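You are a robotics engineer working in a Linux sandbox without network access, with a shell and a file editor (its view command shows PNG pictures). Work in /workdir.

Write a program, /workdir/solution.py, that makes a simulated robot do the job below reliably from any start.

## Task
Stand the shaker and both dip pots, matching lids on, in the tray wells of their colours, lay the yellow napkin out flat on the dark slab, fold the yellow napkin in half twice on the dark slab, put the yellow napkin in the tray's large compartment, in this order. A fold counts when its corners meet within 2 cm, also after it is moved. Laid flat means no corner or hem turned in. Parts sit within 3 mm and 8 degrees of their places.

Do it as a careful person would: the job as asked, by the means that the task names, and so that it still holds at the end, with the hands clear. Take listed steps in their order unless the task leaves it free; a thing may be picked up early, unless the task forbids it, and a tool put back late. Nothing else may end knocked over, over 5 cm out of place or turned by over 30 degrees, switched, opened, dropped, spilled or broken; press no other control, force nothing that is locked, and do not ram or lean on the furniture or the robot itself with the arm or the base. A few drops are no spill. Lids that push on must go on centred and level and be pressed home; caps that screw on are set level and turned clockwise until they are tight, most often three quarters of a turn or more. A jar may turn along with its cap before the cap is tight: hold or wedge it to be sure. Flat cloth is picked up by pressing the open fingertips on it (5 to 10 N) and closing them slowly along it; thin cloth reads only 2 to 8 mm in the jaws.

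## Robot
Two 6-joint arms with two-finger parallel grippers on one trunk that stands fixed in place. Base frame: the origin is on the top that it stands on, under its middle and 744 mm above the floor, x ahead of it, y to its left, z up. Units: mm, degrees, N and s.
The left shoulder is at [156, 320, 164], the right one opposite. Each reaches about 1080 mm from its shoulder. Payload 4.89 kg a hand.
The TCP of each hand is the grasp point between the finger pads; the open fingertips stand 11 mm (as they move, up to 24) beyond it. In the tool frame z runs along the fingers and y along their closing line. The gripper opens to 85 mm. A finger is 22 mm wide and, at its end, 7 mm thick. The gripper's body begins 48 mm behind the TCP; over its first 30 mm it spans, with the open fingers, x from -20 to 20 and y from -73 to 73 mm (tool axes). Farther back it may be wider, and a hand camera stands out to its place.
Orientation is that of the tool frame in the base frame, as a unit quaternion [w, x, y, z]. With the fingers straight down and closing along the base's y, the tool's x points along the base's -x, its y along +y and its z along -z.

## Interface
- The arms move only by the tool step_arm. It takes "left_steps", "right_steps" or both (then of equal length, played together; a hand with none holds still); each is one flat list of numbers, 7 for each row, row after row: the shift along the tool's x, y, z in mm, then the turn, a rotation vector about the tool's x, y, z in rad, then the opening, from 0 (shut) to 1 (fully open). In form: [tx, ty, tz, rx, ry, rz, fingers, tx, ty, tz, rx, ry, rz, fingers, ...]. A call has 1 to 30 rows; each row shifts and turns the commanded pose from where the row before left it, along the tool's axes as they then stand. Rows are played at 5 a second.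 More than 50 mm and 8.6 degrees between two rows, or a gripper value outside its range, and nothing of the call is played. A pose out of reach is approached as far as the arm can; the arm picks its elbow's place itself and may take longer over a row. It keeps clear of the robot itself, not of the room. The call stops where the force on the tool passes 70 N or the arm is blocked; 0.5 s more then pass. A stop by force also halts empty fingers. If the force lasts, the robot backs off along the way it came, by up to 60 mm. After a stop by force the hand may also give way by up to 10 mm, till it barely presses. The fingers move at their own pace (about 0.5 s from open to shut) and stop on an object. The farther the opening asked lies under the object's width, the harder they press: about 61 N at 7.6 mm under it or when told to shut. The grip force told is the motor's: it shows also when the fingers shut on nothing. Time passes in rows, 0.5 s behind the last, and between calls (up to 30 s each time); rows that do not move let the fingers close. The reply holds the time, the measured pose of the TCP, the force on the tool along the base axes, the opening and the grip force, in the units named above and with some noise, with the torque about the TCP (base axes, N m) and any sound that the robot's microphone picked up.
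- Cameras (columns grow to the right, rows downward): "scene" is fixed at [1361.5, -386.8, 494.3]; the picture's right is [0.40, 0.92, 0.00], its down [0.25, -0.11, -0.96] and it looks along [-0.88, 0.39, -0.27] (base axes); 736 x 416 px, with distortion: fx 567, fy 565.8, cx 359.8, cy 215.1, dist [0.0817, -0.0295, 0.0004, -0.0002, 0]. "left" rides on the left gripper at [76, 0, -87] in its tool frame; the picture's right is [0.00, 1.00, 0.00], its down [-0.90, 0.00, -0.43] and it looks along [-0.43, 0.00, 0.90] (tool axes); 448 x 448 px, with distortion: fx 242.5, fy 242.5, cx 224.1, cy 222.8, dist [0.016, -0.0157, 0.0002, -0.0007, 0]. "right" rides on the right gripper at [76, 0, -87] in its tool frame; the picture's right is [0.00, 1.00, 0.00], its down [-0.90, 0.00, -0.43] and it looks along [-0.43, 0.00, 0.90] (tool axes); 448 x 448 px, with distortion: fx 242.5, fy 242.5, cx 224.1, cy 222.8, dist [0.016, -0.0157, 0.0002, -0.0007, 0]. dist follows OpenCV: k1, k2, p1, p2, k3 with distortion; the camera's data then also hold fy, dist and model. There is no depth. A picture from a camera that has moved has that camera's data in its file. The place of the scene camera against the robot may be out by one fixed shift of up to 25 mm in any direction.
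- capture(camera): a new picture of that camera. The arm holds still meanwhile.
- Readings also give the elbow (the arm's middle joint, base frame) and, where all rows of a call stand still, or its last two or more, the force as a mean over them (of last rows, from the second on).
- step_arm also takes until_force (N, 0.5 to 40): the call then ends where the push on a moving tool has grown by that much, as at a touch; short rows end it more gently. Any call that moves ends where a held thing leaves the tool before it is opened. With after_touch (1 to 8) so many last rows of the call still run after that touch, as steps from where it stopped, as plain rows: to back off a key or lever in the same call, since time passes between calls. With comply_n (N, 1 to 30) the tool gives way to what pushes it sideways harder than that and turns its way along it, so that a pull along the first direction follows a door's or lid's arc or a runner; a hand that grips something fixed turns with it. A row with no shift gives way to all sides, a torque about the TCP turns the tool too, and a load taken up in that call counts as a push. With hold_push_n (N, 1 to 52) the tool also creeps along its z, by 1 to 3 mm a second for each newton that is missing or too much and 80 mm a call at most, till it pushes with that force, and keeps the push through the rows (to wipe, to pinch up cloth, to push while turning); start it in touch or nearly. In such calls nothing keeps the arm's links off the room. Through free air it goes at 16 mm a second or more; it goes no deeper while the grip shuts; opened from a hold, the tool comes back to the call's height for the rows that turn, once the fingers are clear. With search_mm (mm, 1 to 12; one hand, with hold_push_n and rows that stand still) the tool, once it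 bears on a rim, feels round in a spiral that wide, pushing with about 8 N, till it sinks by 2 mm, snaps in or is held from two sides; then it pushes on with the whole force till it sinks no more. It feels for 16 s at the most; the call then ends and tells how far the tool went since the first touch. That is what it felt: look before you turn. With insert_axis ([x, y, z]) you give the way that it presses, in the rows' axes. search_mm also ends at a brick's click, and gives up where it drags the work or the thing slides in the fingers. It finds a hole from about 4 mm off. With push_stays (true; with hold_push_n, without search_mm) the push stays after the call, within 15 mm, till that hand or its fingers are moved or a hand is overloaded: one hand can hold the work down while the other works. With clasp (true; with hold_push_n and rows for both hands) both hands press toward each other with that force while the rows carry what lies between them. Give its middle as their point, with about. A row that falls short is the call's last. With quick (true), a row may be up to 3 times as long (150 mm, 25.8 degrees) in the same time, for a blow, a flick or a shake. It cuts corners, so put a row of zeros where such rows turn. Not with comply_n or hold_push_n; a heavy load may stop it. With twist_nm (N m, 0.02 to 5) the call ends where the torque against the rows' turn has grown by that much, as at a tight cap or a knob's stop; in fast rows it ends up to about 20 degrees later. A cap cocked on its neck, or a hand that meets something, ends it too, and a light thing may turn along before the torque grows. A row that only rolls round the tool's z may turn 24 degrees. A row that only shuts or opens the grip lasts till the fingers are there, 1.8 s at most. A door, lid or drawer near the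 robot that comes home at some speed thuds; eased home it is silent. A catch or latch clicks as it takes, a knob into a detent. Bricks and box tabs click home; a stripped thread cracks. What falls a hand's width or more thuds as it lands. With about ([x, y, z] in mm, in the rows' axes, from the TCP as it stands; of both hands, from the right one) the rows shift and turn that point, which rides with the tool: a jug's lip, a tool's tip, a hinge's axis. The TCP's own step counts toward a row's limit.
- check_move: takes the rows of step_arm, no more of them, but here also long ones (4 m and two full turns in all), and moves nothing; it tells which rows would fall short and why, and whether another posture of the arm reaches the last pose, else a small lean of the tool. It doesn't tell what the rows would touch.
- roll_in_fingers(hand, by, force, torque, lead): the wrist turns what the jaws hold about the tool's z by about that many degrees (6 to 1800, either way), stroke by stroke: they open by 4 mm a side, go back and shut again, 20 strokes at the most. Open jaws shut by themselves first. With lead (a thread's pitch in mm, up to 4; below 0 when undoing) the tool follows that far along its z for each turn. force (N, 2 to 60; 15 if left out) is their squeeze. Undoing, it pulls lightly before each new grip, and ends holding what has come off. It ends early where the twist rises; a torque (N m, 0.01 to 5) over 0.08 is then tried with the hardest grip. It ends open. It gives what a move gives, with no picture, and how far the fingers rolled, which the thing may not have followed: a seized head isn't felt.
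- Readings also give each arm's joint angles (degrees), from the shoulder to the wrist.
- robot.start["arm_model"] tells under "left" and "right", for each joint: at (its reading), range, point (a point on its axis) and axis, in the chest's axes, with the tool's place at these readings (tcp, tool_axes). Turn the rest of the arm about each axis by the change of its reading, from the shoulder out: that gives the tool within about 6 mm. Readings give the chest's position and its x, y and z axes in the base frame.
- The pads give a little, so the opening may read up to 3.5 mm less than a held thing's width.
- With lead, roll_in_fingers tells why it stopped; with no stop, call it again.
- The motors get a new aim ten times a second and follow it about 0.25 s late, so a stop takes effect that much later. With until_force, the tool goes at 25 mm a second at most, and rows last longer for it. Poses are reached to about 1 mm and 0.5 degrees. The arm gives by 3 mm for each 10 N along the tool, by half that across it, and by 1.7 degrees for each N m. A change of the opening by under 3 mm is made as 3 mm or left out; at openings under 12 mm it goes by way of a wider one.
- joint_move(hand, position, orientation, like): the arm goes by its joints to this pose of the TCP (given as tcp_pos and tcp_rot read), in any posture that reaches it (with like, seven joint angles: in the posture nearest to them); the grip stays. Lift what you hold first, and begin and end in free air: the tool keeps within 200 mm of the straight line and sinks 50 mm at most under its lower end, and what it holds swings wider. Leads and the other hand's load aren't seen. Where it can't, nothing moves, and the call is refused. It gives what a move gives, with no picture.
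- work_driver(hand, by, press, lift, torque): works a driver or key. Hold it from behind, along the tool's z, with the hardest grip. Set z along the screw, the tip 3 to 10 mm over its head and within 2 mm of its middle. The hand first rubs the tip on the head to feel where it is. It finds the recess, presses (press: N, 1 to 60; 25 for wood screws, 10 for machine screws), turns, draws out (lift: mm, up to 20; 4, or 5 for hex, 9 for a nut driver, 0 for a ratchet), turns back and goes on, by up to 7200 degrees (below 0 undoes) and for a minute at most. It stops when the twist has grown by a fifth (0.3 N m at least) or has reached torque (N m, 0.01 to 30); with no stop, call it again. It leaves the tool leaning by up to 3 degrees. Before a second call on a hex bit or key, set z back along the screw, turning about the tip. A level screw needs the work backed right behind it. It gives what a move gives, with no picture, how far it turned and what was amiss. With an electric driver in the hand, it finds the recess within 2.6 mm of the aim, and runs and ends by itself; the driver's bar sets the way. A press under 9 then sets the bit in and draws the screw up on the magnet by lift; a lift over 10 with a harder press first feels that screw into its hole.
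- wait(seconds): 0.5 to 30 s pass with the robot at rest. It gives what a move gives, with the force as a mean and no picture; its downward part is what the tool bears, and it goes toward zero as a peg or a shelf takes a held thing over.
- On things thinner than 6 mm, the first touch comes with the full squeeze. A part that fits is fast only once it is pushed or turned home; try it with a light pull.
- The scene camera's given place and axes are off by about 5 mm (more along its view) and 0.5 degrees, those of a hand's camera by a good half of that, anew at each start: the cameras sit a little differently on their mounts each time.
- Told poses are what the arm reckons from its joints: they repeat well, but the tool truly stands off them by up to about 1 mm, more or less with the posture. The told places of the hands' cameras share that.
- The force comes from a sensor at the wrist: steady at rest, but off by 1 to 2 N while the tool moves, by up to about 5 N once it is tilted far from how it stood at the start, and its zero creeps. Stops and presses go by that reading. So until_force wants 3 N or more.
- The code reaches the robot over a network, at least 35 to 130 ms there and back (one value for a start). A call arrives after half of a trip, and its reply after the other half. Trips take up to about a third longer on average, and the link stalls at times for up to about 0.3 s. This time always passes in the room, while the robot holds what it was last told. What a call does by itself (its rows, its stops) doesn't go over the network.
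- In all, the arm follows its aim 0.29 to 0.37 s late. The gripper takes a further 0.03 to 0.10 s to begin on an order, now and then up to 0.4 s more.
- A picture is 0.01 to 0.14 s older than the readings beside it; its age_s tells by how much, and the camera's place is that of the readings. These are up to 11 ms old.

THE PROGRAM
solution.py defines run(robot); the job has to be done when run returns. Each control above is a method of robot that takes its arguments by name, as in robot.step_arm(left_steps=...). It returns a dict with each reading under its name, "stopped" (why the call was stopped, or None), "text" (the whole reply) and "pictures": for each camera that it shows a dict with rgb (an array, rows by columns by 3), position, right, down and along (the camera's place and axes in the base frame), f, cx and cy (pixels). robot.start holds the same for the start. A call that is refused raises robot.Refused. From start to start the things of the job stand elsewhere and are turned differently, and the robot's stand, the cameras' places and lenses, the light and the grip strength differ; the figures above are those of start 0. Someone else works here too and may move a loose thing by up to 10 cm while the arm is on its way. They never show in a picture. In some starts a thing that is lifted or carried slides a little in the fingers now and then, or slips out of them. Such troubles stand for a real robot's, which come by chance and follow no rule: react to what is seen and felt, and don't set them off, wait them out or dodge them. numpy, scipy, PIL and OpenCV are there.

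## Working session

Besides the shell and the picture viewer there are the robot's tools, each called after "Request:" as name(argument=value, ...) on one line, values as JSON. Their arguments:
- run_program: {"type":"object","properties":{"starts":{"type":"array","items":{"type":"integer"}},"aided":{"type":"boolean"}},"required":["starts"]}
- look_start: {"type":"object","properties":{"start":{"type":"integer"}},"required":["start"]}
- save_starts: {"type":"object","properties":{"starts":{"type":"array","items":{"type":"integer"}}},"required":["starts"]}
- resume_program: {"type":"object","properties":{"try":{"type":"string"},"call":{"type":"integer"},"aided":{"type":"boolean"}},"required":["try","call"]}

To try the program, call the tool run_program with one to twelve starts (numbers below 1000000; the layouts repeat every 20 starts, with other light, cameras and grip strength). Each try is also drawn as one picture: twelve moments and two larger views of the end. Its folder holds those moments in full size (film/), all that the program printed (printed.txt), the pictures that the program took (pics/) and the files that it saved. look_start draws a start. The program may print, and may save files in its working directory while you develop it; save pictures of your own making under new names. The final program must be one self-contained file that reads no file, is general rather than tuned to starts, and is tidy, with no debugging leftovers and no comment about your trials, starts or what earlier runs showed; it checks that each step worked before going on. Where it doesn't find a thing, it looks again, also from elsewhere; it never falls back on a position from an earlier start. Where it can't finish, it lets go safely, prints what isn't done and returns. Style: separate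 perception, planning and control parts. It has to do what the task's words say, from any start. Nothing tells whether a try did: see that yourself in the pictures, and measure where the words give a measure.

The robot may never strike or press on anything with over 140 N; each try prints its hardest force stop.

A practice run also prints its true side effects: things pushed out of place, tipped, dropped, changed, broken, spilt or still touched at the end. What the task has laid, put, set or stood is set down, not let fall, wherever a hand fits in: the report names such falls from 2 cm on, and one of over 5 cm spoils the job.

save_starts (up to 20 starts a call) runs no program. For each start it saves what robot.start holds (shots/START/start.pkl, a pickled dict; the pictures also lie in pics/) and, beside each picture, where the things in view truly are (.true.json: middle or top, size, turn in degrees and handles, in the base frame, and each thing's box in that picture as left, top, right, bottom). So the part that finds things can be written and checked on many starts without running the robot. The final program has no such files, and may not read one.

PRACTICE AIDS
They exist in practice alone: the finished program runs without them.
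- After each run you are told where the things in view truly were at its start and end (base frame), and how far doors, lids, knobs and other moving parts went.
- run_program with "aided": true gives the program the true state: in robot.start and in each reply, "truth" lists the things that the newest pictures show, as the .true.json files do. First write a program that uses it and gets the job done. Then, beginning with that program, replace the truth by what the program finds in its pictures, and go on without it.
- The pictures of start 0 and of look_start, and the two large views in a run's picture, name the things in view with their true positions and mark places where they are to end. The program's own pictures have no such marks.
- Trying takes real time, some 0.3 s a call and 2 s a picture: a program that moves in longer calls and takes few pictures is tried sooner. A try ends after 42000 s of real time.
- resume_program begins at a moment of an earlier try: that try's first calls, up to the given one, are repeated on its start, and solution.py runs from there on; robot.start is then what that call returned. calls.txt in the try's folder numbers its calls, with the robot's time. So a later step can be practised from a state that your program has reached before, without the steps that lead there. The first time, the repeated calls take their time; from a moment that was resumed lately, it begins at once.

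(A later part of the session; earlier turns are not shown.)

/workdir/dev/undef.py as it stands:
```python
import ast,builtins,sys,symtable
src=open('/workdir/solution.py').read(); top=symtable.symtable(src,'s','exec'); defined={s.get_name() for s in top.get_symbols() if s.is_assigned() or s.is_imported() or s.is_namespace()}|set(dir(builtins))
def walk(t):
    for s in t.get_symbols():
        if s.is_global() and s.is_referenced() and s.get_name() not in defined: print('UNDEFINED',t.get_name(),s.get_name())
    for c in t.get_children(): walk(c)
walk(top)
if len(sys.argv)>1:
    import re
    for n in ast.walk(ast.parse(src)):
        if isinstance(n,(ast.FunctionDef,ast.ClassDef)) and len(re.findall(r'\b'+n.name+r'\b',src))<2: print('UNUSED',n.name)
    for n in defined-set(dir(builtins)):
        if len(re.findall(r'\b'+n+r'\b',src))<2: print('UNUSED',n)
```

```bash
cd /workdir && ls src dev | head -120 && wc -l src/* && cat dev/fin.sh dev/mt.sh dev/td.sh
```

```text
dev:
a.png
an10.py
an11.py
an12.py
an13.py
an14.py
an15.py
an16.py
an17.py
an18.py
an19.py
an2.py
an20.py
an21.py
an22.py
an23.py
an24.py
an25.py
an26.py
an27.py
an28.py
an29.py
an3.py
an30.py
an31.py
an32.py
an33.py
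an34.py
an35.py
an36.py
an37.py
an38.py
an39.py
an4.py
an40.py
an5.py
an6.py
an7.py
an8.py
an9.py
ana.py
b.png
base.py
cal.pk
caps.py
cl.py
clog.sh
data.py
drop.py
e1.py
e10.py
e11.py
e12.py
e13.py
e2.py
e20.py
e21.py
e22.py
e3.py
e30.py
e31.py
e32.py
e33.py
e34.py
e35.py
e36.py
e37.py
e38.py
e39.py
e4.py
e40.py
e41.py
e42.py
e43.py
e44.py
e45.py
e46.py
e47.py
e48.py
e49.py
e5.py
e50.py
e51.py
e52.py
e6.py
e7.py
e_mock.py
ed.py
fin.sh
harness.py
hg.py
kin.py
lay.py
lids.pk
log.sh
lying.py
m0.png
m1.png
m_lying.py
m_rigid.py
mk.sh
mock.py
mont.py
mt.sh
naps.py
naps2.py
old
outl.py
outl2.py
p1.py
pole.py
raw.py
raw2.py
rg.sh
st_meas.py
sum.sh
summ.py
t_cal.py
t_cal2.py
   150 src/00_head.py
   181 src/10_view.py
   331 src/15_things.py
    80 src/17_strays.py
   130 src/20_napkin.py
    95 src/30_kin.py
   223 src/40_plan.py
   454 src/45_drape.py
   204 src/50_control.py
   129 src/52_draping.py
   163 src/55_eyes.py
   171 src/60_rigid.py
   131 src/70_folding.py
    25 src/90_run.py
  2467 total
#!/bin/bash
cd /workdir; cat src/*.py > solution.py; python3 -m py_compile solution.py; python3 dev/undef.py x; wc solution.py
#!/bin/bash
cd /workdir; rm -rf /tmp/mock/000_start3; dev/mk.sh "$@"; MOCK=1 python3 dev/mock.py 3 runs/021_start303/cap001.pk | tail -4; grep -E "TROUBLE|Error|line " /tmp/mock/000_start3/log.txt | tail -4 | cut -c1-200; wc -l /tmp/mock/000_start3/rec.jsonl
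cd /workdir/dev; (python3 t_drape.py 'range(10)' > /tmp/a 2>&1 & python3 t_drape.py 'range(10,20)' > /tmp/b 2>&1; wait); cat /tmp/a /tmp/b | sed 's/@0//g; s/Tu180/Tu/'
```

```bash
cd /workdir && cat src/45_drape.py
```

```text
# ======================================================================================
# Planning: cloth
# ======================================================================================

# Two hands stand `half` to either side of the middle; 0 means one hand. The fingers close along the forward
# heading, `yaw`. The middle is where they meet; open, they stand `ahead` of it. `hang` is the length of cloth
# that hangs under them once it is lifted. A hand with a forward `lean` scoops the cloth up at the table's edge;
# one without comes down on it from above. As it lifts, the hand leans to the left by `roll`.
Grasp = namedtuple("Grasp", "middle yaw half opening hang ahead lean roll", defaults=(0, 0, 0))
Lay = namedtuple("Lay", "end yaw centre cost")  # where the grasp's middle and the cloth's end up; 0 is the best cost
Hold = namedtuple("Hold", "side turn tilt")  # one hand's side (1 is left), and its orientation against the heading


class Sheet(namedtuple("Sheet", "centre yaw length width folds crease skew", defaults=(0, 0, 0))):
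    """The cloth as a rectangle.

    `yaw` points to the side that is to be scooped up next. The last crease lies on that side's left (1) or right (-1).
    The loose corners of the far side lie by `skew` farther to the left.
    """

    @classmethod
    def of(cls, napkin, yaw, side, folds=0, crease=0):
        """The sheet between a napkin's tips, square to the line that halves its right and its left side.

        The near tips may droop, so their places go partly by the cloth's known `side`.
        """
        axis, (far, near) = napkin.ends(yaw)
        near[:, 0] += 0.55 * (side / max(folds, 1) - (near - far)[:, 0])
        right, left = (far + near) / 2
        yaw = axis + bearing(left - right) - 90
        far, near = np.array([far, near]) @ turn(UP, yaw - axis)[:2, :2]
        centre = (far + near)[:, 0].mean() / 2 * heading(yaw) + near[:, 1].mean() * heading(yaw + 90)
        skew = (far - near)[:, 1] @ (0.5 + 0.4 * np.array([crease, -crease]))
        return cls(centre, yaw, (near - far)[:, 0].mean(), np.ptp(near[:, 1]), folds, crease, skew)

    @property
    def overhang(self):
        """How far the near side is to stick out over the table's edge; the fewer its layers, the sooner it droops."""
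        return 28.0 if self.folds else 24.0

    def place(self, back, left):
        """The place so far behind the near side's middle, and to its left."""
        return self.centre + (self.length / 2 - back) * heading(self.yaw) + left * heading(self.yaw + 90)


class Move(namedtuple("Move", "grasp lay leans holds worth", defaults=(None, -np.inf))):
    """One move of the cloth. Its stances are rows of x, y, z, yaw, half, forward lean, opening (0 while holding) and roll."""

    LEANS = ((0, 35), (0, 20), (0, 0))  # the choice of forward leans at the two ends of the laying, the best first
    RELEASE, AWAY = 30, (22, 26)  # the opening that lets go, and the step forward and up that follows
    PACE, SLACK = 12, 1.5  # the step of a row while it is laid, and how far each hand has come in by then

    @property
    def low(self):
        """The height at which the fingers let go."""
        return 8

    def over_grasp(self, ahead, up, opening=0.0, lean=0.0, spread=0.0, roll=0.0):
        middle, yaw, half = self.grasp[:3]
        yaw -= np.sign(self.grasp.lean) * roll
        return [*middle + at_height(ahead * heading(yaw), up), yaw, half and half + spread, lean, opening, roll]

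    def over_end(self, ahead, up, opening=0.0, lean=0.0):
        yaw, half = self.grasp.yaw + wrap(self.lay.yaw - self.grasp.yaw), max(self.grasp.half - self.SLACK, 0)
        return [*self.lay.end + at_height(ahead * heading(yaw), up), yaw, half, lean, opening, self.grasp.roll]

    def beyond_brink(self, out, up, opening):
        """The stance with the lower fingertip so far out from the table's edge."""
        lean = self.grasp.lean
        return self.over_grasp(np.sign(lean) * (out - opening / 2 * heading(lean)[0]), up, opening, lean)

    def reaching(self):
        opening, ahead, lean = self.grasp.opening, self.grasp.ahead, self.grasp.lean
        hover = self.over_grasp(ahead + lean / 2, TRAVEL_HEIGHT + 20, opening, spread=15)
        if lean:
            under = 17 - opening * abs(heading(lean)[1])
            return [hover, *(self.beyond_brink(*place, opening) for place in ((50, 30), (45, under), (8, under)))]
        return [hover, self.over_grasp(ahead, 45, opening), self.over_grasp(ahead, 5, opening)]

    def taking(self):
        if self.grasp.lean:
            return [self.beyond_brink(8, 2, self.grasp.opening), self.beyond_brink(2, 4, 9)]
        return [self.over_grasp(0, 5, spread=-1.5), self.over_grasp(0, 25, spread=-1.5)]

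    def leaving(self):
        (ahead, up), lean = self.AWAY, self.leans[1]
        return [self.over_end(0, self.low, self.RELEASE, lean), self.over_end(ahead, self.low + up, self.RELEASE, lean)]

    def patting(self):
        return []

    def rising(self):
        lean = min(self.leans[1], 0)
        return [self.over_end(20 + 2 * lean, TRAVEL_HEIGHT + 20, self.RELEASE, lean)]

    def stances(self):
        begin, end, way = self.phases()
        return np.array([*begin, *way[1:-1], *end])

    def phases(self):
        """The stances of the move's beginning, of its end, and of the way from one to the other."""
        yield [*self.reaching(), *self.taking()]
        yield [*self.laying(), *self.leaving(), *self.patting(), *self.rising()]
        yield [self.taking()[-1], *self.carrying(), self.laying()[0]]

    def cloth_room(self, site):
        return np.inf

    @staticmethod
    def poses(stances, hold):
        """A hand's poses at stances, whose heights are those of the lowest corner of a fingertip."""
        stances = np.asarray(stances)
        rots = Rotation.from_euler("ZYX", stances[:, [3, 5, 7]] * [1, 1, -1], degrees=True).as_matrix() @ tool_rot(hold.turn, hold.tilt)
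        aside = hold.side * stances[:, 4] - 8 * np.sign(hold.turn * hold.tilt)
        raised = 11 * abs(rots[:, 2, 0]) + (7 + stances[:, 6] / 2) * abs(rots[:, 2, 1])
        tips = stances[:, :3] + np.c_[(aside * heading(stances[:, 3] + 90)).T, raised]
        return Pose(tips - tip_reach(stances[:, 6:7]) * rots[..., 2], rots)

    def stations(self, stances):
        """Stances as stations for `Arms.glide`."""
        ways = [map(Pose, *self.poses(stances, hold)) for hold in self.holds.values()]
        return [{hand: (pose, stance[6]) if stance[6] else pose for hand, pose in zip(self.holds, poses)}
                for stance, *poses in zip(stances, *ways)]


class Drape(Move):
    """The cloth is lifted till it hangs, and laid down again in a forward sweep.

    It is lifted by LIFT before it travels, and arrives with its end CRUISE above the table. That end brushes the
    table for the length BRUSH while the hands sink by DIP, and is drawn on by DRAG while the rest is laid.
    """

    LIFT, CRUISE, BRUSH, DIP, DRAG = 180, 40, 110, 24, 25

    def carrying(self):
        hang, inward = self.grasp.hang, -np.sign(self.grasp.ahead + self.grasp.lean)
        lifted = self.over_grasp(inward * min(self.LIFT, hang) / 2, self.LIFT, spread=-1.5, roll=self.grasp.roll)
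        return np.linspace(lifted, self.laying()[0] + (self.CRUISE - 20) * np.eye(8)[2], 9)

    def laying(self):
        hang, (early, late) = self.grasp.hang, self.leans
        run = hang - self.DIP + self.DRAG + self.BRUSH
        return [self.over_end(-run - 10, hang + 20, lean=early), self.over_end(-run, hang + 2, lean=early),
                *np.linspace(self.over_end(self.BRUSH - run, hang - self.DIP, lean=early), self.over_end(-25, 23, lean=late), 3),
                self.over_end(0, self.low, lean=late)]

    def cloth_room(self, site):
        """The room that the hanging cloth leaves to things on its way."""
        things = joined(TRUNK, site.obstacles(), None if isinstance(self, Stow) else site.tray_rims())
        stances = np.array([*self.carrying()[2:], *self.laying()])
        width = max(self.grasp.half + 22, 85) * np.c_[heading(stances[:, 3] + 90).T, np.zeros(len(stances))]
        drop = np.minimum(stances[:, 2:3] - self.lay.end[2], self.grasp.hang) * UP
        strips = [(stances[:, :3] + t * width, stances[:, :3] + t * width - drop, 6) for t in np.linspace(-1, 1, 9)]
        return gap(capsules(strips), things).min()


class Spread(Drape):
    LIFT, CRUISE, BRUSH, DIP, DRAG = 80, 60, 60, 30, 0
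    LEANS, AWAY, PACE = ((0, -25), (0, 0), (20, 0), (-20, -20)), (30, 2), 20


class Flatten(Spread):
    LEANS, AWAY = ((0, 30), (0, 15), (0, 0), (-20, -10)), (36, 8)


class Trail(Spread):
    LIFT, CRUISE, DRAG = 400, 90, 50


class Stow(Drape):
    LIFT, CRUISE, BRUSH, DIP, DRAG = 230, 100, 80, 24, 12
    LEANS, AWAY = ((0, 20), (20, 20), (0, 0), (0, 35)), (30, 22)
    PEEL = 0.95  # how far the hand moves over the cloth for each mm that it rises
    low = 12

    def carrying(self):
        """It is peeled off the table, so that the raised part stands upright and can't sag to either side of the hand."""
        inward = -np.sign(self.grasp.lean) * self.PEEL
        return [*(self.over_grasp(inward * up, up, roll=self.grasp.roll) for up in (25, self.grasp.hang)), *super().carrying()]


class TightStow(Stow):
    BRUSH, DIP, DRAG = 50, 24, 10


class Turnover(Move):
    """One end of the cloth is turned over onto the other, like a page."""

    LEANS, AWAY, SLACK = ((0, 40), (0, 25), (0, 10), (-10, 0), (-20, -10), (-30, -25)), (36, 8), 0
    RISE, ROUNDNESS = 0.82, 1.45  # the arc's height, as a share of the page's length; 1 is a triangle and 2 an ellipse

    @property
    def low(self):
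        """Steep fingers stay higher, or they would drag the layers under them along as they leave."""
        return 13 - 0.12 * abs(self.leans[1])

    def over_end(self, ahead, up, opening=0.0, lean=0.0):
        """The steeper the fingers end, the farther on the hem falls from them."""
        return super().over_end(ahead + 0.25 * self.leans[1] - 5.5, up, opening, lean)

    def carrying(self):
        angles = np.linspace(0, 180, 13)[1:-1]
        back, up = heading(angles) / np.linalg.norm(heading(angles), self.ROUNDNESS, axis=0)
        start, end = np.array([self.over_grasp(0, 8), self.over_end(0, self.low)])
        arc = (start + end + back[:, None] * (start - end)) / 2
        arc[:, 2] += self.RISE * self.grasp.hang * up
        arc[:, 5] = np.interp(angles, (0, 60, 120, 180), (self.grasp.lean, self.leans[0], *self.leans))
        return arc

    def laying(self):
        return [self.over_end(0, self.low, lean=self.leans[1])]

    def patting(self):
        """The way down onto the hem, which the fingers have bent up, and back."""
        return [self.over_end(12, up, 14, min(self.leans[1], 0)) for up in (35, 5, 25)]


class Slide(Move):
    """The fingertips rest on the cloth and draw it over the table."""

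    LEANS, PACE = ((0, 0),), 6

    def taking(self):
        return self.reaching()[-1:]

    def carrying(self):
        start, end = np.array(self.taking() + self.laying())
        swing, way = end[3] - start[3], np.linspace(start, end, 7)
        for stance, share in zip(way, np.linspace(0, 1, 7)):
            chord = share * np.sinc(share * swing / 360) / np.sinc(swing / 360) * (end - start)[:3]
            stance[:3] = start[:3] + turn(UP, (share - 1) * swing / 2) @ chord
        return way

    def laying(self):
        return [self.over_end(0, 5, self.grasp.opening)]

    def leaving(self):
        return []

    def rising(self):
        return [self.over_end(0, up, self.grasp.opening) for up in (15, 45, TRAVEL_HEIGHT + 20)]


class ClothPlanner:
    """Chooses where the napkin is gripped and laid, and with which hands in which postures."""

    ENOUGH = 16.0
    HEM_DEPTH, TIP_OPENING = 36.5, 38.0
    SCOOP_LEANS = (55, 40, 30)
    LONE_INSET, LONE_COST = 74.0, 35.0
    HEM_INSET, FOLD_INSETS, TIP_INSET, CORNER_INSET = 22.0, (20.0, 14.0), 60.0, 30.0
    ROLL = 35.0

    def __init__(self, planner):
        self.planner, self.site = planner, planner.site

    def trailing(self, napkin, side, way):
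        """The move that pinches up the top layer near the tip that lies some way, so that the napkin falls open."""
        ways = {way: 0.1 * abs(wrap(way - 90)) for way in range(0, 360, 45)}
        hang = np.sqrt(2) * side - self.TIP_INSET
        for place, yaw in napkin.tips(way, self.TIP_INSET):
            grasps = [Grasp(self.site.ground(place), yaw + off, 0, self.TIP_OPENING, hang) for off in (0, 180)]
            trail = self._choose(Trail, grasps, self._lays(side, 0, side / 2, ways, self._near(45)))
            if trail:
                return trail
        return None

    def spreading(self, napkin, side):
        """The move that pinches the napkin up along a stretch of hem that ends in a corner.

        It is laid down so that the other hem from that corner faces the table's front edge.
        """
        edges = [edge for edge in napkin.edges(50) if 0.4 * side < span(edge.start, edge.end) < 1.08 * side and edge.square.any()]
        for edge in sorted(edges, key=lambda edge: -span(edge.start, edge.end) - 200 * edge.square.sum()):
            along = unit(edge.end - edge.start)
            insets = [np.interp(span(edge.start, edge.end), (200, 280), (32 if square else 13, 48)) for square in edge.square]
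            ends = edge.start + insets[0] * along, edge.end - insets[1] * along
            grasp = self._edge_grasp(np.mean(ends, axis=0), bearing(along) - 90, span(*ends) / 2, self.HEM_DEPTH, side)
            ways = {way + off: 0.25 * abs(off) for way in np.array([90, -90])[edge.square] for off in range(-40, 41, 10)}
            spread = self._choose(Spread, [grasp], self._lays(side, side / 2, side / 2 - self.HEM_DEPTH, ways, self._near(45)))
            if spread:
                return spread
        return None

    def flattening(self, sheet):
        """The move that scoops the napkin up by both corners of a hem and lays it out, if it can with the same face up."""
        middle, side = self._on_brink(sheet.centre, sheet.yaw), sheet.length
        ways = {way + off: 0.3 * abs(off) + 0.05 * abs(way - 180) for way in (0, 90, 180, 270) for off in (0, 5, -5)}
        lays = self._lays(side, side, side / 2 - sheet.overhang, ways, self._near(12))
        return first(self._choose(Flatten, self._scoops(middle, face, sheet.width / 2 - self.HEM_INSET, side - sheet.overhang), lays)
                     for face in (1, -1))

    def folding(self, sheet):
        """The move that turns the side that sticks out over onto the opposite one. At a pinch, one hand folds it again."""
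        ahead, options = at_height(heading(sheet.yaw), 0), []
        best = sheet.width / 2 - self.FOLD_INSETS[sheet.folds]
        narrower, lone = (best - 25, 0, 25), (0, sheet.crease * (self.LONE_INSET - sheet.width / 2), self.LONE_COST)
        for half, aside, cost in (best, 0, 0), lone if sheet.folds else narrower:
            hinge = self.site.ground(sheet.place(sheet.length / 2, aside))
            middle, centre = self._on_brink(hinge, sheet.yaw), self.site.ground(sheet.place(0.75 * sheet.length, 0))
            end = 2 * hinge - middle + sheet.skew * np.cross(UP, ahead)
            options += [(grasp, Lay(end, 2 * sheet.yaw - grasp.yaw, centre, cost)) for grasp in self._scoops(middle, -1, half, span(middle, hinge))]
        return self._choose_among(Turnover, options)

    def stowing(self, sheet):
        """The move that takes the folded napkin by its four hems and lays it in the tray.

        It is held nearer to the loose corners than to the crease, which is stiffer, so that neither side flops over.
        """
        (centre, yaw, _), options = self.site.tray.compartment, []
        ahead, aside = sheet.length / 2 - sheet.overhang, sheet.crease * (self.CORNER_INSET - sheet.width / 2)
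        middle = self._on_brink(sheet.place(0, aside), sheet.yaw)
        hang = heading(self.ROLL) @ [sheet.length - sheet.overhang, sheet.width - self.CORNER_INSET]
        for face, way in itertools.product((1, -1), yaw + np.arange(0, 360, 90)):
            roll = face * sheet.crease * self.ROLL
            lay = Lay(centre + turn(UP, way) @ [ahead, face * aside, 0], way - roll, centre, 30 - 30 * face)
            options += [(grasp._replace(roll=roll), lay) for grasp in self._scoops(middle, face, 0, hang)]
        return first(self._choose_among(kind, options) for kind in (Stow, TightStow))

    def part_at_brink(self, napkin, side):
        """The sheet behind the stretch of cloth that lies across the table's front edge; its width may be 0."""
        yaw = self.site.slab.yaw
        place = self._on_brink(napkin.centre, yaw)[:2] + 3 * heading(yaw)
        right, left = napkin.chord(place, heading(yaw + 90))
        return Sheet(place + (left + right) / 2 * heading(yaw + 90), yaw, side, left - right)

    def sticks_out(self, sheet):
        """Whether a sheet's side sticks out over the table's front edge as far as a scoop needs."""
        slab = self.site.slab
        ends = np.array([sheet.place(sheet.overhang, share * sheet.width) for share in (-0.4, 0.4)])
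        return abs((ends - slab.centre[:2]) @ heading(slab.yaw) - self.site.brink).max() < 13

    def sliding(self, sheets, then):
        """The move that slides the cloth till the side of one of some sheets sticks out.

        `then` plans the move to follow, which should have some reach to spare.
        """
        return first(self._choose_among(Slide, [option for sheet in sheets for option in self._slides(sheet, then, spare)])
                     for spare in (14, 0))

    def drawing(self, napkin, goal):
        """The move by which one hand draws the napkin, as it lies, till its middle is on a place."""
        way = goal[:2] - napkin.centre
        place = self.site.ground(napkin.centre + max(napkin.chord(napkin.centre, unit(way))[1] - 55, 0) * unit(way))
        grasp = Grasp(place, bearing(way) + 90, 0, 64, 0)
        return self._choose(Slide, [grasp], [Lay(place + at_height(way, 0), grasp.yaw, self.site.ground(goal), 0)])

    def _slides(self, sheet, then, spare):
        """The (grasp, lay) pairs that bring a sheet to the table's edge. While it turns, it should trail behind its crease."""
        slab, grasp, ample = self.site.slab, self._press(sheet), sheet._replace(length=sheet.length + spare)
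        swing = wrap(slab.yaw - sheet.yaw)
        offset = turn(UP, swing) @ at_height(grasp.middle[:2] - sheet.centre, 0)
        drawn = (grasp.middle - offset - slab.centre) @ slab.axes()[:, 1] + sheet.crease * sheet.length * abs(swing) / 180
        for aside in (-140, -100, -75, -50, -25, 0, 25, 50, 75, 100, 140):
            goal, on_slab = self._at_brink(sheet, drawn + aside), abs(drawn + aside) + sheet.width / 2 < slab.half
            following = abs(swing) < 135 and on_slab and then(self._at_brink(ample, drawn + aside))
            if following and then(goal):
                centre, pushed = at_height(goal.centre, self.site.level), max(-sheet.crease * aside, 0)
                yield grasp, Lay(centre + offset, grasp.yaw + swing, centre, 0.15 * abs(aside) + 0.3 * pushed - following.worth)

    def _press(self, sheet):
        """Where fingertips rest to slide a sheet: behind its hem, or on its crease, where the layers can't shift."""
        back, crease = sheet.overhang + 22, sheet.crease * (sheet.width / 2 - 8 - 6 * sheet.folds)
        place, yaw, half, opening = ((sheet.place(back, 0), 0, sheet.width / 2 - 30, 10),
                                     (sheet.place(sheet.length / 2, crease), 90 * sheet.crease, sheet.length / 2 - back, 10),
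                                     (sheet.place(back + 26, crease), 0, 0, 64))[sheet.folds]
        return Grasp(self.site.ground(place), sheet.yaw + yaw, half, opening, 0)

    def _at_brink(self, sheet, left):
        """A sheet as it lies with its side sticking out, so far to the left of the slab's middle."""
        slab = self.site.slab
        centre = slab.centre + slab.axes() @ [self.site.brink + sheet.overhang - sheet.length / 2, left, 0]
        return sheet._replace(centre=centre[:2], yaw=slab.yaw)

    def _scoops(self, middle, face, half, hang):
        """Grasps at the table's front edge, heading outward (face 1) or inward (-1)."""
        return [Grasp(middle, self.site.slab.yaw + 90 - 90 * face, half, FULL_OPENING, hang, lean=face * lean) for lean in self.SCOOP_LEANS]

    def _on_brink(self, place, yaw):
        """Where the line from a place along a heading crosses the table's front edge."""
        slab = self.site.slab
        way = (self.site.brink - (place[:2] - slab.centre[:2]) @ heading(slab.yaw)) / heading(yaw - slab.yaw)[0]
        return at_height(place[:2] + way * heading(yaw), self.site.level)

    def _edge_grasp(self, place, yaw, half, depth, length):
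        """One finger pins the cloth at a depth from its edge, and the other pushes the edge up to it."""
        opening = depth + 8
        return Grasp(self.site.ground(place - depth * heading(yaw)), yaw, half, opening, length - depth, ahead=opening / 2)

    @staticmethod
    def _near(best):
        """Places round one that lies so far ahead of the slab's middle, with their costs."""
        return {(best + ahead, left): 0.12 * np.hypot(ahead, left) for ahead in (0, 12, 24) for left in (0, 28, -28, 40, -40)}

    def _lays(self, depth, width, lead, ways, places):
        """Lays that leave a cloth of this size on the slab, its middle `lead` behind the hands.

        `ways` and `places` hold headings and places in the slab's frame, with their costs.
        """
        slab, lays = self.site.slab, []
        corners = np.array(list(itertools.product((-depth / 2, depth / 2), (-width / 2, width / 2), [0])))
        for way, place in itertools.product(ways, places):
            centre, axes = slab.centre + slab.axes() @ at_height(place, 0), turn(UP, slab.yaw + way)
            if slab.beyond(centre + corners @ axes.T).max() < -4:
                lays.append(Lay(centre + lead * axes[:, 0], slab.yaw + way, centre, ways[way] + places[place]))
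        return lays

    def _choose(self, kind, grasps, lays):
        return self._choose_among(kind, itertools.product(grasps, lays))

    def _choose_among(self, kind, options):
        """The best move of a kind with one of some (grasp, lay) pairs; None if there is none."""
        moves = [(lay.cost + 0.04 * abs(wrap(lay.yaw - grasp.yaw)) + 6 * rank - 1.5 * abs(grasp.lean), kind(grasp, lay, leans))
                 for (grasp, lay), (rank, leans) in itertools.product(options, enumerate(kind.LEANS))]
        best, most = None, -np.inf
        for cost, move in sorted(moves, key=lambda option: option[0]):
            if most > self.ENOUGH - cost - 6:
                break
            for hands in (HANDS, HANDS[::-1]) if move.grasp.half else zip(HANDS):
                worths = np.inf
                for phase in move.phases():
                    worths = np.minimum(worths, self._worths(hands, tuple(map(tuple, np.round(phase, 1)))) - cost)
                    if worths.max() <= most:
                        break
                if worths.max() > most and move.cloth_room(self.site) > 0:
                    choice, most = np.unravel_index(worths.argmax(), worths.shape), worths.max()
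                    best = move._replace(holds={hand: self._holds(hands, hand)[index] for hand, index in zip(hands, choice)}, worth=most)
        return best

    @staticmethod
    def _holds(hands, hand):
        """The holds that one of some hands, listed from left to right, can choose from."""
        return [Hold(len(hands) - 1 - 2 * hands.index(hand), *way) for way in itertools.product((90, -90), (0, 15, -15, 30, -30))]

    @functools.lru_cache(maxsize=9999)
    def _worths(self, hands, stances):
        """How well hands get through stances, with an axis for each hand's holds; minus infinity where they don't."""
        openings, rooms, links, costs = np.array(stances)[:, 6], [], [], []
        for hand in hands:
            holds = self._holds(hands, hand)
            postures = arm_joints(hand, stack([Move.poses(stances, hold) for hold in holds]))
            room = self.planner.room(hand, postures, openings, things=joined(self.site.obstacles(), self.site.tray_rims())).min(-1)
            room[(abs(np.diff(postures, axis=1)) > 100).any((1, 2))] = 0
            if len(hands) == 1 and room.max() > 1:
                room[room > 1] = np.minimum(room[room > 1], self.planner.room_from_resting(hand, postures[room > 1]))
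            rooms.append(room)
            links.append([arm_shape(hand, row, openings)[1] if free > 1 else None for row, free in zip(postures, room)])
            costs.append([(hold.tilt / 10) ** 2 for hold in holds])
        room = functools.reduce(np.minimum.outer, rooms)
        for a, b in np.argwhere(room > 1) if len(hands) == 2 else ():
            room[a, b] = min(room[a, b], mutual_room(links[0][a], links[1][b]).min(), stand_room(links[1][b], links[0][a]).min())
        return np.where(room > 1, np.minimum(room, self.ENOUGH), -np.inf) - functools.reduce(np.add.outer, np.array(costs))
```

```bash
cd /workdir && cat src/70_folding.py src/90_run.py
```

```text
# ======================================================================================
# The job: the napkin
# ======================================================================================

class Folding:
    """Lays the napkin out flat, folds it twice and puts it into the tray."""

    CRUMPLED, FLAT, HALVED, QUARTERED, STOWED = range(5)
    STEPS = ("napkin laid out flat", "napkin folded once", "napkin folded twice", "napkin in the tray")
    MOVES, WAYS = 30, 5

    def __init__(self, eyes):
        self.eyes, self.arms, self.site = eyes, eyes.arms, eyes.site
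        self.draping = Draping(eyes.arms)
        self.stage, self.missed, self.dropped = self.CRUMPLED, False, False
        self.side, self.widest = 1.54 * self.site.slab.half, 0.0
        self.place, self.reach = self.site.slab.centre, 225
        self.creases, self.tip, self.flattenings = [], 0.0, 0

    def run(self):
        """Returns the steps that are not done."""
        for moves_left in range(self.MOVES, -1, -1):
            try:
                napkin = self.inspect()
                if self.stage == self.STOWED or not moves_left:
                    break
                self.advance(napkin)
            except Trouble as trouble:
                print("Trouble: %s." % trouble)
                self.arms.let_go()
                self.arms.planner.unreached.clear()
        return self.STEPS[self.stage:]

    def inspect(self):
        """Sees how far the napkin has got. A step back is believed only after a second look."""
        if self.stage == self.QUARTERED:
            self.eyes.check_tray()
        for wider in (1.0, 1.2):
            napkin = self.eyes.see_napkin(self.place, wider * self.reach)
            if self.judge(napkin) >= self.stage:
                break
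        if self.judge(napkin) > self.stage == self.CRUMPLED:
            self.side = 1.016 * np.sqrt(napkin.area)
        self.stage = self.judge(napkin)
        self.creases = [*self.creases, self.site.slab.yaw][:np.clip(self.stage - self.FLAT, 0, 2)]
        return napkin

    def judge(self, napkin):
        _, _, *sides = napkin.box(0)
        short, long = np.sort(sides) / self.side
        neat = napkin.area > 0.885 * np.prod(sides) and short > 0.46
        if short > 0.9 and (neat if self.stage >= self.FLAT else self.laid_out(napkin)):
            return self.FLAT
        if self.stage >= self.FLAT and neat and short < 0.55 and long > 0.92:
            return self.HALVED
        still_folded = self.stage >= self.QUARTERED and not self.dropped and napkin.area > 0.18 * self.side ** 2
        if self.stage >= self.HALVED and (neat or still_folded) and long < 0.57:
            return self.STOWED if self.site.tray.compartment.beyond(napkin.outline).max() < 4 else self.QUARTERED
        return self.CRUMPLED

    def laid_out(self, napkin):
        """Whether the napkin lies flat on the slab. The more often it has been laid out, the wider the limits."""
        on_slab = self.site.slab.beyond(napkin.outline).max() < 14 * np.clip(self.flattenings, 1, 3)
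        return on_slab and napkin.is_flat(max(self.flattenings / 3, 1))

    def sheets(self, napkin):
        """The napkin's rectangle, for each side by which it can be scooped up next."""
        if self.stage == self.FLAT:
            return [Sheet.of(napkin, self.site.slab.yaw, self.side)]
        if self.stage == self.HALVED:
            return [Sheet.of(napkin, self.creases[0] - 90 * crease, self.side, 1, crease) for crease in (1, -1)]
        return [Sheet.of(napkin, self.creases[0] + 180, self.side, 2, np.sign(wrap(self.creases[0] - self.creases[1])))]

    def moves(self, napkin):
        """The moves that would bring the napkin on, the best first; None for each that can't be made."""
        planner, slab, compartment = ClothPlanner(self.eyes.planner), self.site.slab, self.site.tray.compartment
        outside = planner.part_at_brink(napkin, self.side)
        if self.stage == self.CRUMPLED:
            step, sheets = planner.flattening, [Sheet(*hem) for hem in napkin.hems(slab.yaw, self.side)]
            ready = [outside] if outside.width > 0.75 * self.side else []
        else:
            step, sheets = planner.stowing if self.stage == self.QUARTERED else planner.folding, self.sheets(napkin)
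            ready = filter(planner.sticks_out, sheets)
        if not self.missed:
            yield from map(step, ready)
        if outside.width > 0.4 * self.side:
            yield planner.drawing(napkin, napkin.centre - 55 * heading(slab.yaw))
        if self.stage == self.QUARTERED and compartment.beyond(napkin.centre) < 0:
            yield planner.drawing(napkin, compartment.centre)
        else:
            yield planner.sliding(sheets, step)
        if self.stage == self.CRUMPLED and napkin.area > min(1.04 * self.widest, 0.7 * self.side ** 2):
            yield planner.spreading(napkin, self.side)
            if span(napkin.centre, slab.centre) > 45:
                yield planner.drawing(napkin, slab.centre)
        yield planner.trailing(napkin, self.side, self.tip)

    def advance(self, napkin):
        """Makes the next move, by the first way that the arms can go."""
        for _ in range(self.WAYS):
            move = first(self.moves(napkin))
            if move is None:
                break
            try:
                self.missed = not self.draping.run(move, self.note)
            except NoWay:
                continue
            if isinstance(move, Trail):
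                self.widest, self.tip = 0.0, self.tip + 90 * self.missed
            elif isinstance(move, Spread):
                self.widest = max(self.widest, napkin.area)
            return
        raise Trouble("the arms don't reach it")

    def note(self, move):
        """Keeps track of where the napkin lies after a move, which ways its creases face, and where its loosest tip is."""
        self.place = move.lay.centre
        if isinstance(move, Slide):
            self.creases = [crease + wrap(move.lay.yaw - move.grasp.yaw) for crease in self.creases]
        elif isinstance(move, Turnover):
            self.creases = [*self.creases, self.site.slab.yaw]
        elif isinstance(move, Stow):
            self.creases = [move.lay.yaw + move.grasp.roll + np.sign(move.grasp.lean) * (crease - self.site.slab.yaw) for crease in self.creases]
            self.dropped = bool(self.draping.empty(move))
        else:
            self.creases = []
            self.flattenings += isinstance(move, Flatten)
        self.tip = bearing(-heading(self.creases).sum(-1)) if self.creases else move.lay.yaw + 180
        self.reach = (225, 200, 140)[len(self.creases)]


# ======================================================================================
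# The job
# ======================================================================================

def get_bearings(eyes):
    """Returns whether the table has been found and measured."""
    for _ in range(3):
        try:
            eyes.find_bearings()
            return True
        except Trouble as trouble:
            print("Trouble: %s." % trouble)
            eyes.arms.let_go()
    return False


def run(robot):
    """Does the job's steps in their order, as far as they work out, and prints those that aren't done."""
    eyes = Eyes(Arms(robot, Planner(Site())))
    setting = Setting(eyes)
    unfolded = Folding(eyes).run() if get_bearings(eyes) and setting.run() else Folding.STEPS
    undone = [*("%s %s in its place" % key for key in setting.undone()), *unfolded]
    print("Not done: %s." % "; ".join(undone) if undone else "Done.")
```

```bash
cd /workdir && cat src/52_draping.py && cat dev/an40.py && cat dev/e52.py
```

```text
class Draping:
    """Plays the moves of the cloth."""

    SLIDING_PRESSES, PRESSES = {1: 9.0, 2: 6.0}, (6.0, 8.0, 10.0)
    GENTLE_OPENING, LEAST_WIDTH, LEAST_SQUEEZE = 2.0, 1.0, 4.0

    def __init__(self, arms):
        self.arms = arms

    def run(self, move, done):
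        """Plays a whole move, and calls `done` with it once the cloth lies. Returns whether the fingers got hold of it."""
        arms, reach = self.arms, move.stations(move.reaching())
        hover, *later = move.stations(move.stances())
        arms.travel({hand: pose for hand, (pose, _) in hover.items()}, later)
        arms.move(*reach, step=25)
        held = (self.slide if isinstance(move, Slide) else self.carry)(move)
        if held:
            done(move)
            self.leave(move)
        else:
            self.follow(reach[::-1], 20)
        arms.grip({hand: FULL_OPENING for hand in move.holds})
        return held

    def carry(self, move):
        """Takes the cloth up, lets it come to rest and lays it on its place."""
        if not (self.scoop if move.grasp.lean else self.take)(move):
            return False
        way, laying = move.stations(move.carrying()), move.stations(move.laying())
        if isinstance(move, Drape):
            self.follow(way, 30)
            self.secure(move.holds)
            way = laying[:1] * 4
        self.follow(way + laying, move.PACE)
        return True

    def slide(self, move):
        arms, way, press = self.arms, move.stations(move.carrying()), self.SLIDING_PRESSES[len(move.holds)]
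        arms.press(move.holds, press)
        rises = {hand: (arms.aim[hand].pos[2] - pose.pos[2]) * UP for hand, (pose, _) in way[0].items()}
        self.follow([{hand: shifted(station[hand][0], rises[hand]) for hand in rises} for station in way], move.PACE, hold_push_n=press)
        return True

    def leave(self, move):
        """Lets go of the cloth, pats it down where it was held and lifts the hands."""
        if move.leaving():
            opened, aside = move.stations(move.leaving())
            self.arms.glide(opened, opened, opened)
            self.follow([aside], 10)
        if move.patting():
            self.follow(move.stations(move.patting()), 6, gradual=True)
        self.follow(move.stations(move.rising()), 25, gradual=True)

    def scoop(self, move):
        """Closes the fingers round the cloth that sticks out over the table's edge. Returns whether all hold."""
        risen, closing = move.stations(move.taking())
        try:
            self.follow([risen], 5, until_force=10)
        except Trouble:
            self.arms.planner.site.brink += 3  # a finger has met the table from below
            return False
        self.follow([closing], 5, gradual=True)
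        self.arms.grip({hand: 0 for hand in move.holds})
        return not self.empty(move)

    def empty(self, move):
        return [hand for hand in move.holds if self.arms.width(hand) < self.LEAST_WIDTH]

    def take(self, drape):
        """Pinches the cloth and raises it a little; a hand that comes up empty tries again. Returns whether all hold."""
        arms, empty = self.arms, list(drape.holds)
        *_, ready, low, raised = drape.stations(drape.reaching() + drape.taking())
        for press in self.PRESSES:
            self.pinch(drape.grasp, empty, press)
            if not isinstance(drape, Trail):
                arms.grip({hand: 0 for hand in empty})
            self.follow([raised], 12)
            self.secure(drape.holds)
            empty = self.empty(drape)
            if not empty:
                return True
            arms.grip({hand: drape.grasp.opening for hand in empty})
            arms.glide({**low, **{hand: ready[hand] for hand in empty}}, step=10)
        arms.grip({hand: drape.grasp.opening for hand in drape.holds})
        return False

    def pinch(self, grasp, hands, press):
        """Presses the open fingertips on the cloth and closes them slowly along it, no harder than it takes."""
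        arms = self.arms
        arms.press(hands, press)
        self.close(grasp, hands, self.GENTLE_OPENING)
        arms.glide({hand: shifted(arms.aim[hand], (2 + arms.GIVE * press) * UP) for hand in hands})
        self.secure(hands)

    def close(self, grasp, hands, goal):
        """Closes the fingers step by step, with their tips on one level."""
        arms, start = self.arms, self.arms.opening[hands[0]]

        def closing(aim, opening):
            slide = at_height(grasp.ahead * (opening - start) / grasp.opening * heading(grasp.yaw), 0.7 * (opening < 9))
            return shifted(aim, slide - (tip_reach(opening) - tip_reach(start)) * aim.rot[:, 2]), opening

        openings = np.linspace(start, goal, int((start - goal) / 7) + 2)[1:]
        self.check(arms.play({hand: [closing(arms.aim[hand], opening) for opening in openings] for hand in hands}))

    def secure(self, hands):
        """Shuts those hands fully that don't feel the cloth."""
        loose = {hand: 0 for hand in hands if self.arms.squeeze(hand) < self.LEAST_SQUEEZE}
        if loose:
            self.arms.grip(loose)

    def follow(self, stations, step, **how):
        """Goes through stations, and goes on if a hand falters or the cloth leaves it; any other stop is trouble."""
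        for tries_left in (4, 3, 2, 1, 0):
            stopped = self.arms.glide(*stations, step=step, **how)
            if not (stopped == Arms.FELL_SHORT and tries_left or self.check(stopped)):
                return
            distances = [sum(np.linalg.norm(pose_of(to).pos - self.arms.aim[hand].pos) for hand, to in station.items())
                         for station in stations]
            stations = stations[-max(np.argmin(distances[::-1]), 1):]

    @staticmethod
    def check(stopped):
        """Returns whether a call ended because cloth left a hand; any other stop is trouble."""
        if stopped and "left the tool" not in stopped:
            raise Trouble("a move with the napkin " + stopped)
        return bool(stopped)
"""fold 2: components of the mean error at the loose corner"""
import sys,glob,json
exec(''.join(open(f).read() for f in sorted(glob.glob('/workdir/src/*.py'))))
def reg(name,y,**X):
    A=np.c_[np.ones(len(y)),*X.values()] if X else np.ones((len(y),1)); w=np.linalg.lstsq(A,y,rcond=None)[0]; e=y-A@w; s=np.sqrt((e**2).sum()/(len(y)-len(w))); se=s*np.sqrt(np.diag(np.linalg.inv(A.T@A)))
    print('  %-14s sd %.1f -> %.1f max %.1f '%(name,np.std(y),s,abs(e).max()),'c %.1f'%w[0],*['%s %.2f±%.2f'%(k,v,q) for k,v,q in zip(X,w[1:],se[1:])])
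def tip(O,s,rad):
    P=O*s; return P[np.linalg.norm(P-P[P.sum(1).argmax()],axis=1)<rad].max(0)*s
L=[]
for run in sys.argv[1:]:
  for d in sorted(glob.glob('/workdir/runs/%s_*'%run)):
    try: R=[json.loads(l) for l in open(d+'/rec.jsonl')]
    except: continue
    for i,r in enumerate(R):
        if r['tag']!='f2' or 'Cd' not in r or len(r['holds'])<2 or any(q['tag']=='st' for q in R[:i]): continue
        C0,C1=np.array(r['C0']),np.array(r['C1']); m=np.linalg.norm(C1-C0,axis=1)>150
        if np.linalg.norm(C1-np.roll(C1,1,0),axis=1).max()>40: continue
        O=np.array(R[i-1]['outline']); ex=-at_height(heading(Napkin(O).box(r['slab'][1])[1]),0); ey=np.cross(UP,ex)
        if (C0.mean(0)[:2]-O.mean(0))@ey[:2]<0: ey=-ey
        M=np.array([ex,ey,UP]).T; z=r['slab'][0][2]*UP; O=O@M[:2,:2]
        C0,C1,Cd,Pd,g,e=((np.array(v)-z)@M for v in(C0,C1,r['Cd'],r['Pd'],r['grasp']['middle'],r['lay']['end'])); h=Pd[:,1].argmax(); P=Pd[h]; hd=list(r['holds'].values())[h]
        G=g+hd[0]*r['grasp']['half']*at_height(heading(r['grasp']['yaw']+90),0)@M; E=e+hd[0]*r['grasp']['half']*at_height(heading(r['lay']['yaw']+90),0)@M
        lean=r['leans'][1]; low=r.get('low') or (r['var']['H']-.2*max(lean,0) if 'H' in r['var'] else 13-.12*abs(lean))
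        L.append(dict(name=d[-4:],O=O,n0=C0[m].mean(0),f0=C0[~m].mean(0),nd=Cd[m].mean(0),fd=Cd[~m].mean(0),n1=C1[m].mean(0),f1=C1[~m].mean(0),G=G,E=E,P=P,lean=lean,low=low,tilt=hd[0]*hd[2]*np.sign(hd[1]),gl=r['grasp']['lean'],side=r['side'],F=np.array(r['Fd'])[h,2],dyaw=wrap(r['grasp']['yaw']-180-r['slab'][1])*hd[0]))
V={k:[l[k] for l in L] for k in L[0]}; Os=V.pop('O'); globals().update({k:np.array(v) for k,v in V.items()}); print(len(L)); err=n1-f1
T=lambda s,rad:np.array([tip(O,s,rad) for O in Os])
if __name__=='__main__':
  reg('ey',err[:,1]); reg(' planned',(n0+E-G-f0)[:,1]); reg(' held',(nd-n0-E+G)[:,1],tilt=tilt,z=n0[:,2]); reg(' release',(n1-nd)[:,1],held=(nd-n0-E+G)[:,1],lean=lean); reg(' both',(n1-n0-E+G)[:,1],tilt=tilt,lean=lean,dyaw=dyaw); reg(' base',(f1-f0)[:,1])
  for rad in(12,20,30,45):
    N,F=T((-1,1),rad),T((1,1),rad); print(rad); reg(' near y',(N-n0)[:,1]); reg(' far y',(F-f0)[:,1]); reg(' y left',(err-(N+E-G-F))[:,1])
    reg(' x left',(err-(G-N)-(P-F))[:,0],lean=lean,low=low,tilt=tilt,short=side-(F-N)[:,0])
Turnover.HEIGHT=20; Turnover.AWAY=(36,3)
Turnover.low=property(lambda s:s.HEIGHT-.2*max(s.leans[1],0))
Turnover.over_end=lambda s,ahead,up,opening=0.,lean=0.:Move.over_end(s,ahead+.25*s.leans[1]-5.5-.7*(s.low-13+.12*abs(s.leans[1]))*np.tan(np.radians(45-s.leans[1]/2)),up,opening,lean)
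Turnover.patting=lambda s:[Move.over_end(s,10,up,14,min(s.leans[1],0)) for up in (35,5,25)]
_stowing=ClothPlanner.stowing
class FakeSite:
    def __init__(s,site):
        s.site=site; sl=site.slab; s.tray=namedtuple('T','compartment')(Square(sl.centre+sl.axes()@[100,0,0],sl.yaw,95))
    def __getattr__(s,n): return getattr(s.site,n)
def stowing(s,sheet):
    site=s.site; s.site=FakeSite(site)
    try: return _stowing(s,sheet)
    finally: s.site=site
ClothPlanner.stowing=stowing
class D52(LabDraping):
    def secure(s,hands):
        Draping.secure(s,hands)
        if isinstance(s.move,Stow): s.snap('h')
    def scoop(s,m): r=Draping.scoop(s,m); s.rec['pinches'].append(s.state()); return r
    def slide(s,m): return Draping.slide(s,m)
    def follow(s,st,step,**k):
        if isinstance(s.move,Turnover) and step==6: s.snap('p')
        LabDraping.follow(s,st,step,**k)
class F52(LabFolding):
    stows=0; total=0; folds=0; since=0
    def note(s,m):
        LabFolding.note(s,m); s.stows+=isinstance(m,Stow); s.total+=isinstance(m,Stow); s.folds+=isinstance(m,Turnover)
    def after(s,was,st,nap):
        s.since=0 if st else s.since+1
        if s.since>14 or s.r.last['time']>2750 or MOCK and s.n>22: raise Stop
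        if s.stows>=2 or st<3:
            if s.stows: s.stage=0; s.creases=[]
            s.stows=0
            if not s.stage and s.r.last['time']>2450: raise Stop
        s.var['H']=Turnover.HEIGHT=(18,23,28)[(s.folds+startno())%3]
        s.var['stow']=ClothPlanner.CORNER_INSET,ClothPlanner.ROLL=((30,0),(30,20),(30,40))[(s.total+startno()//3)%3]
def main(robot):
    eyes=prepare(robot,True); F=F52(eyes,D52); F.MOVES=80
    try: print('left',F.run())
    except Stop: pass
```

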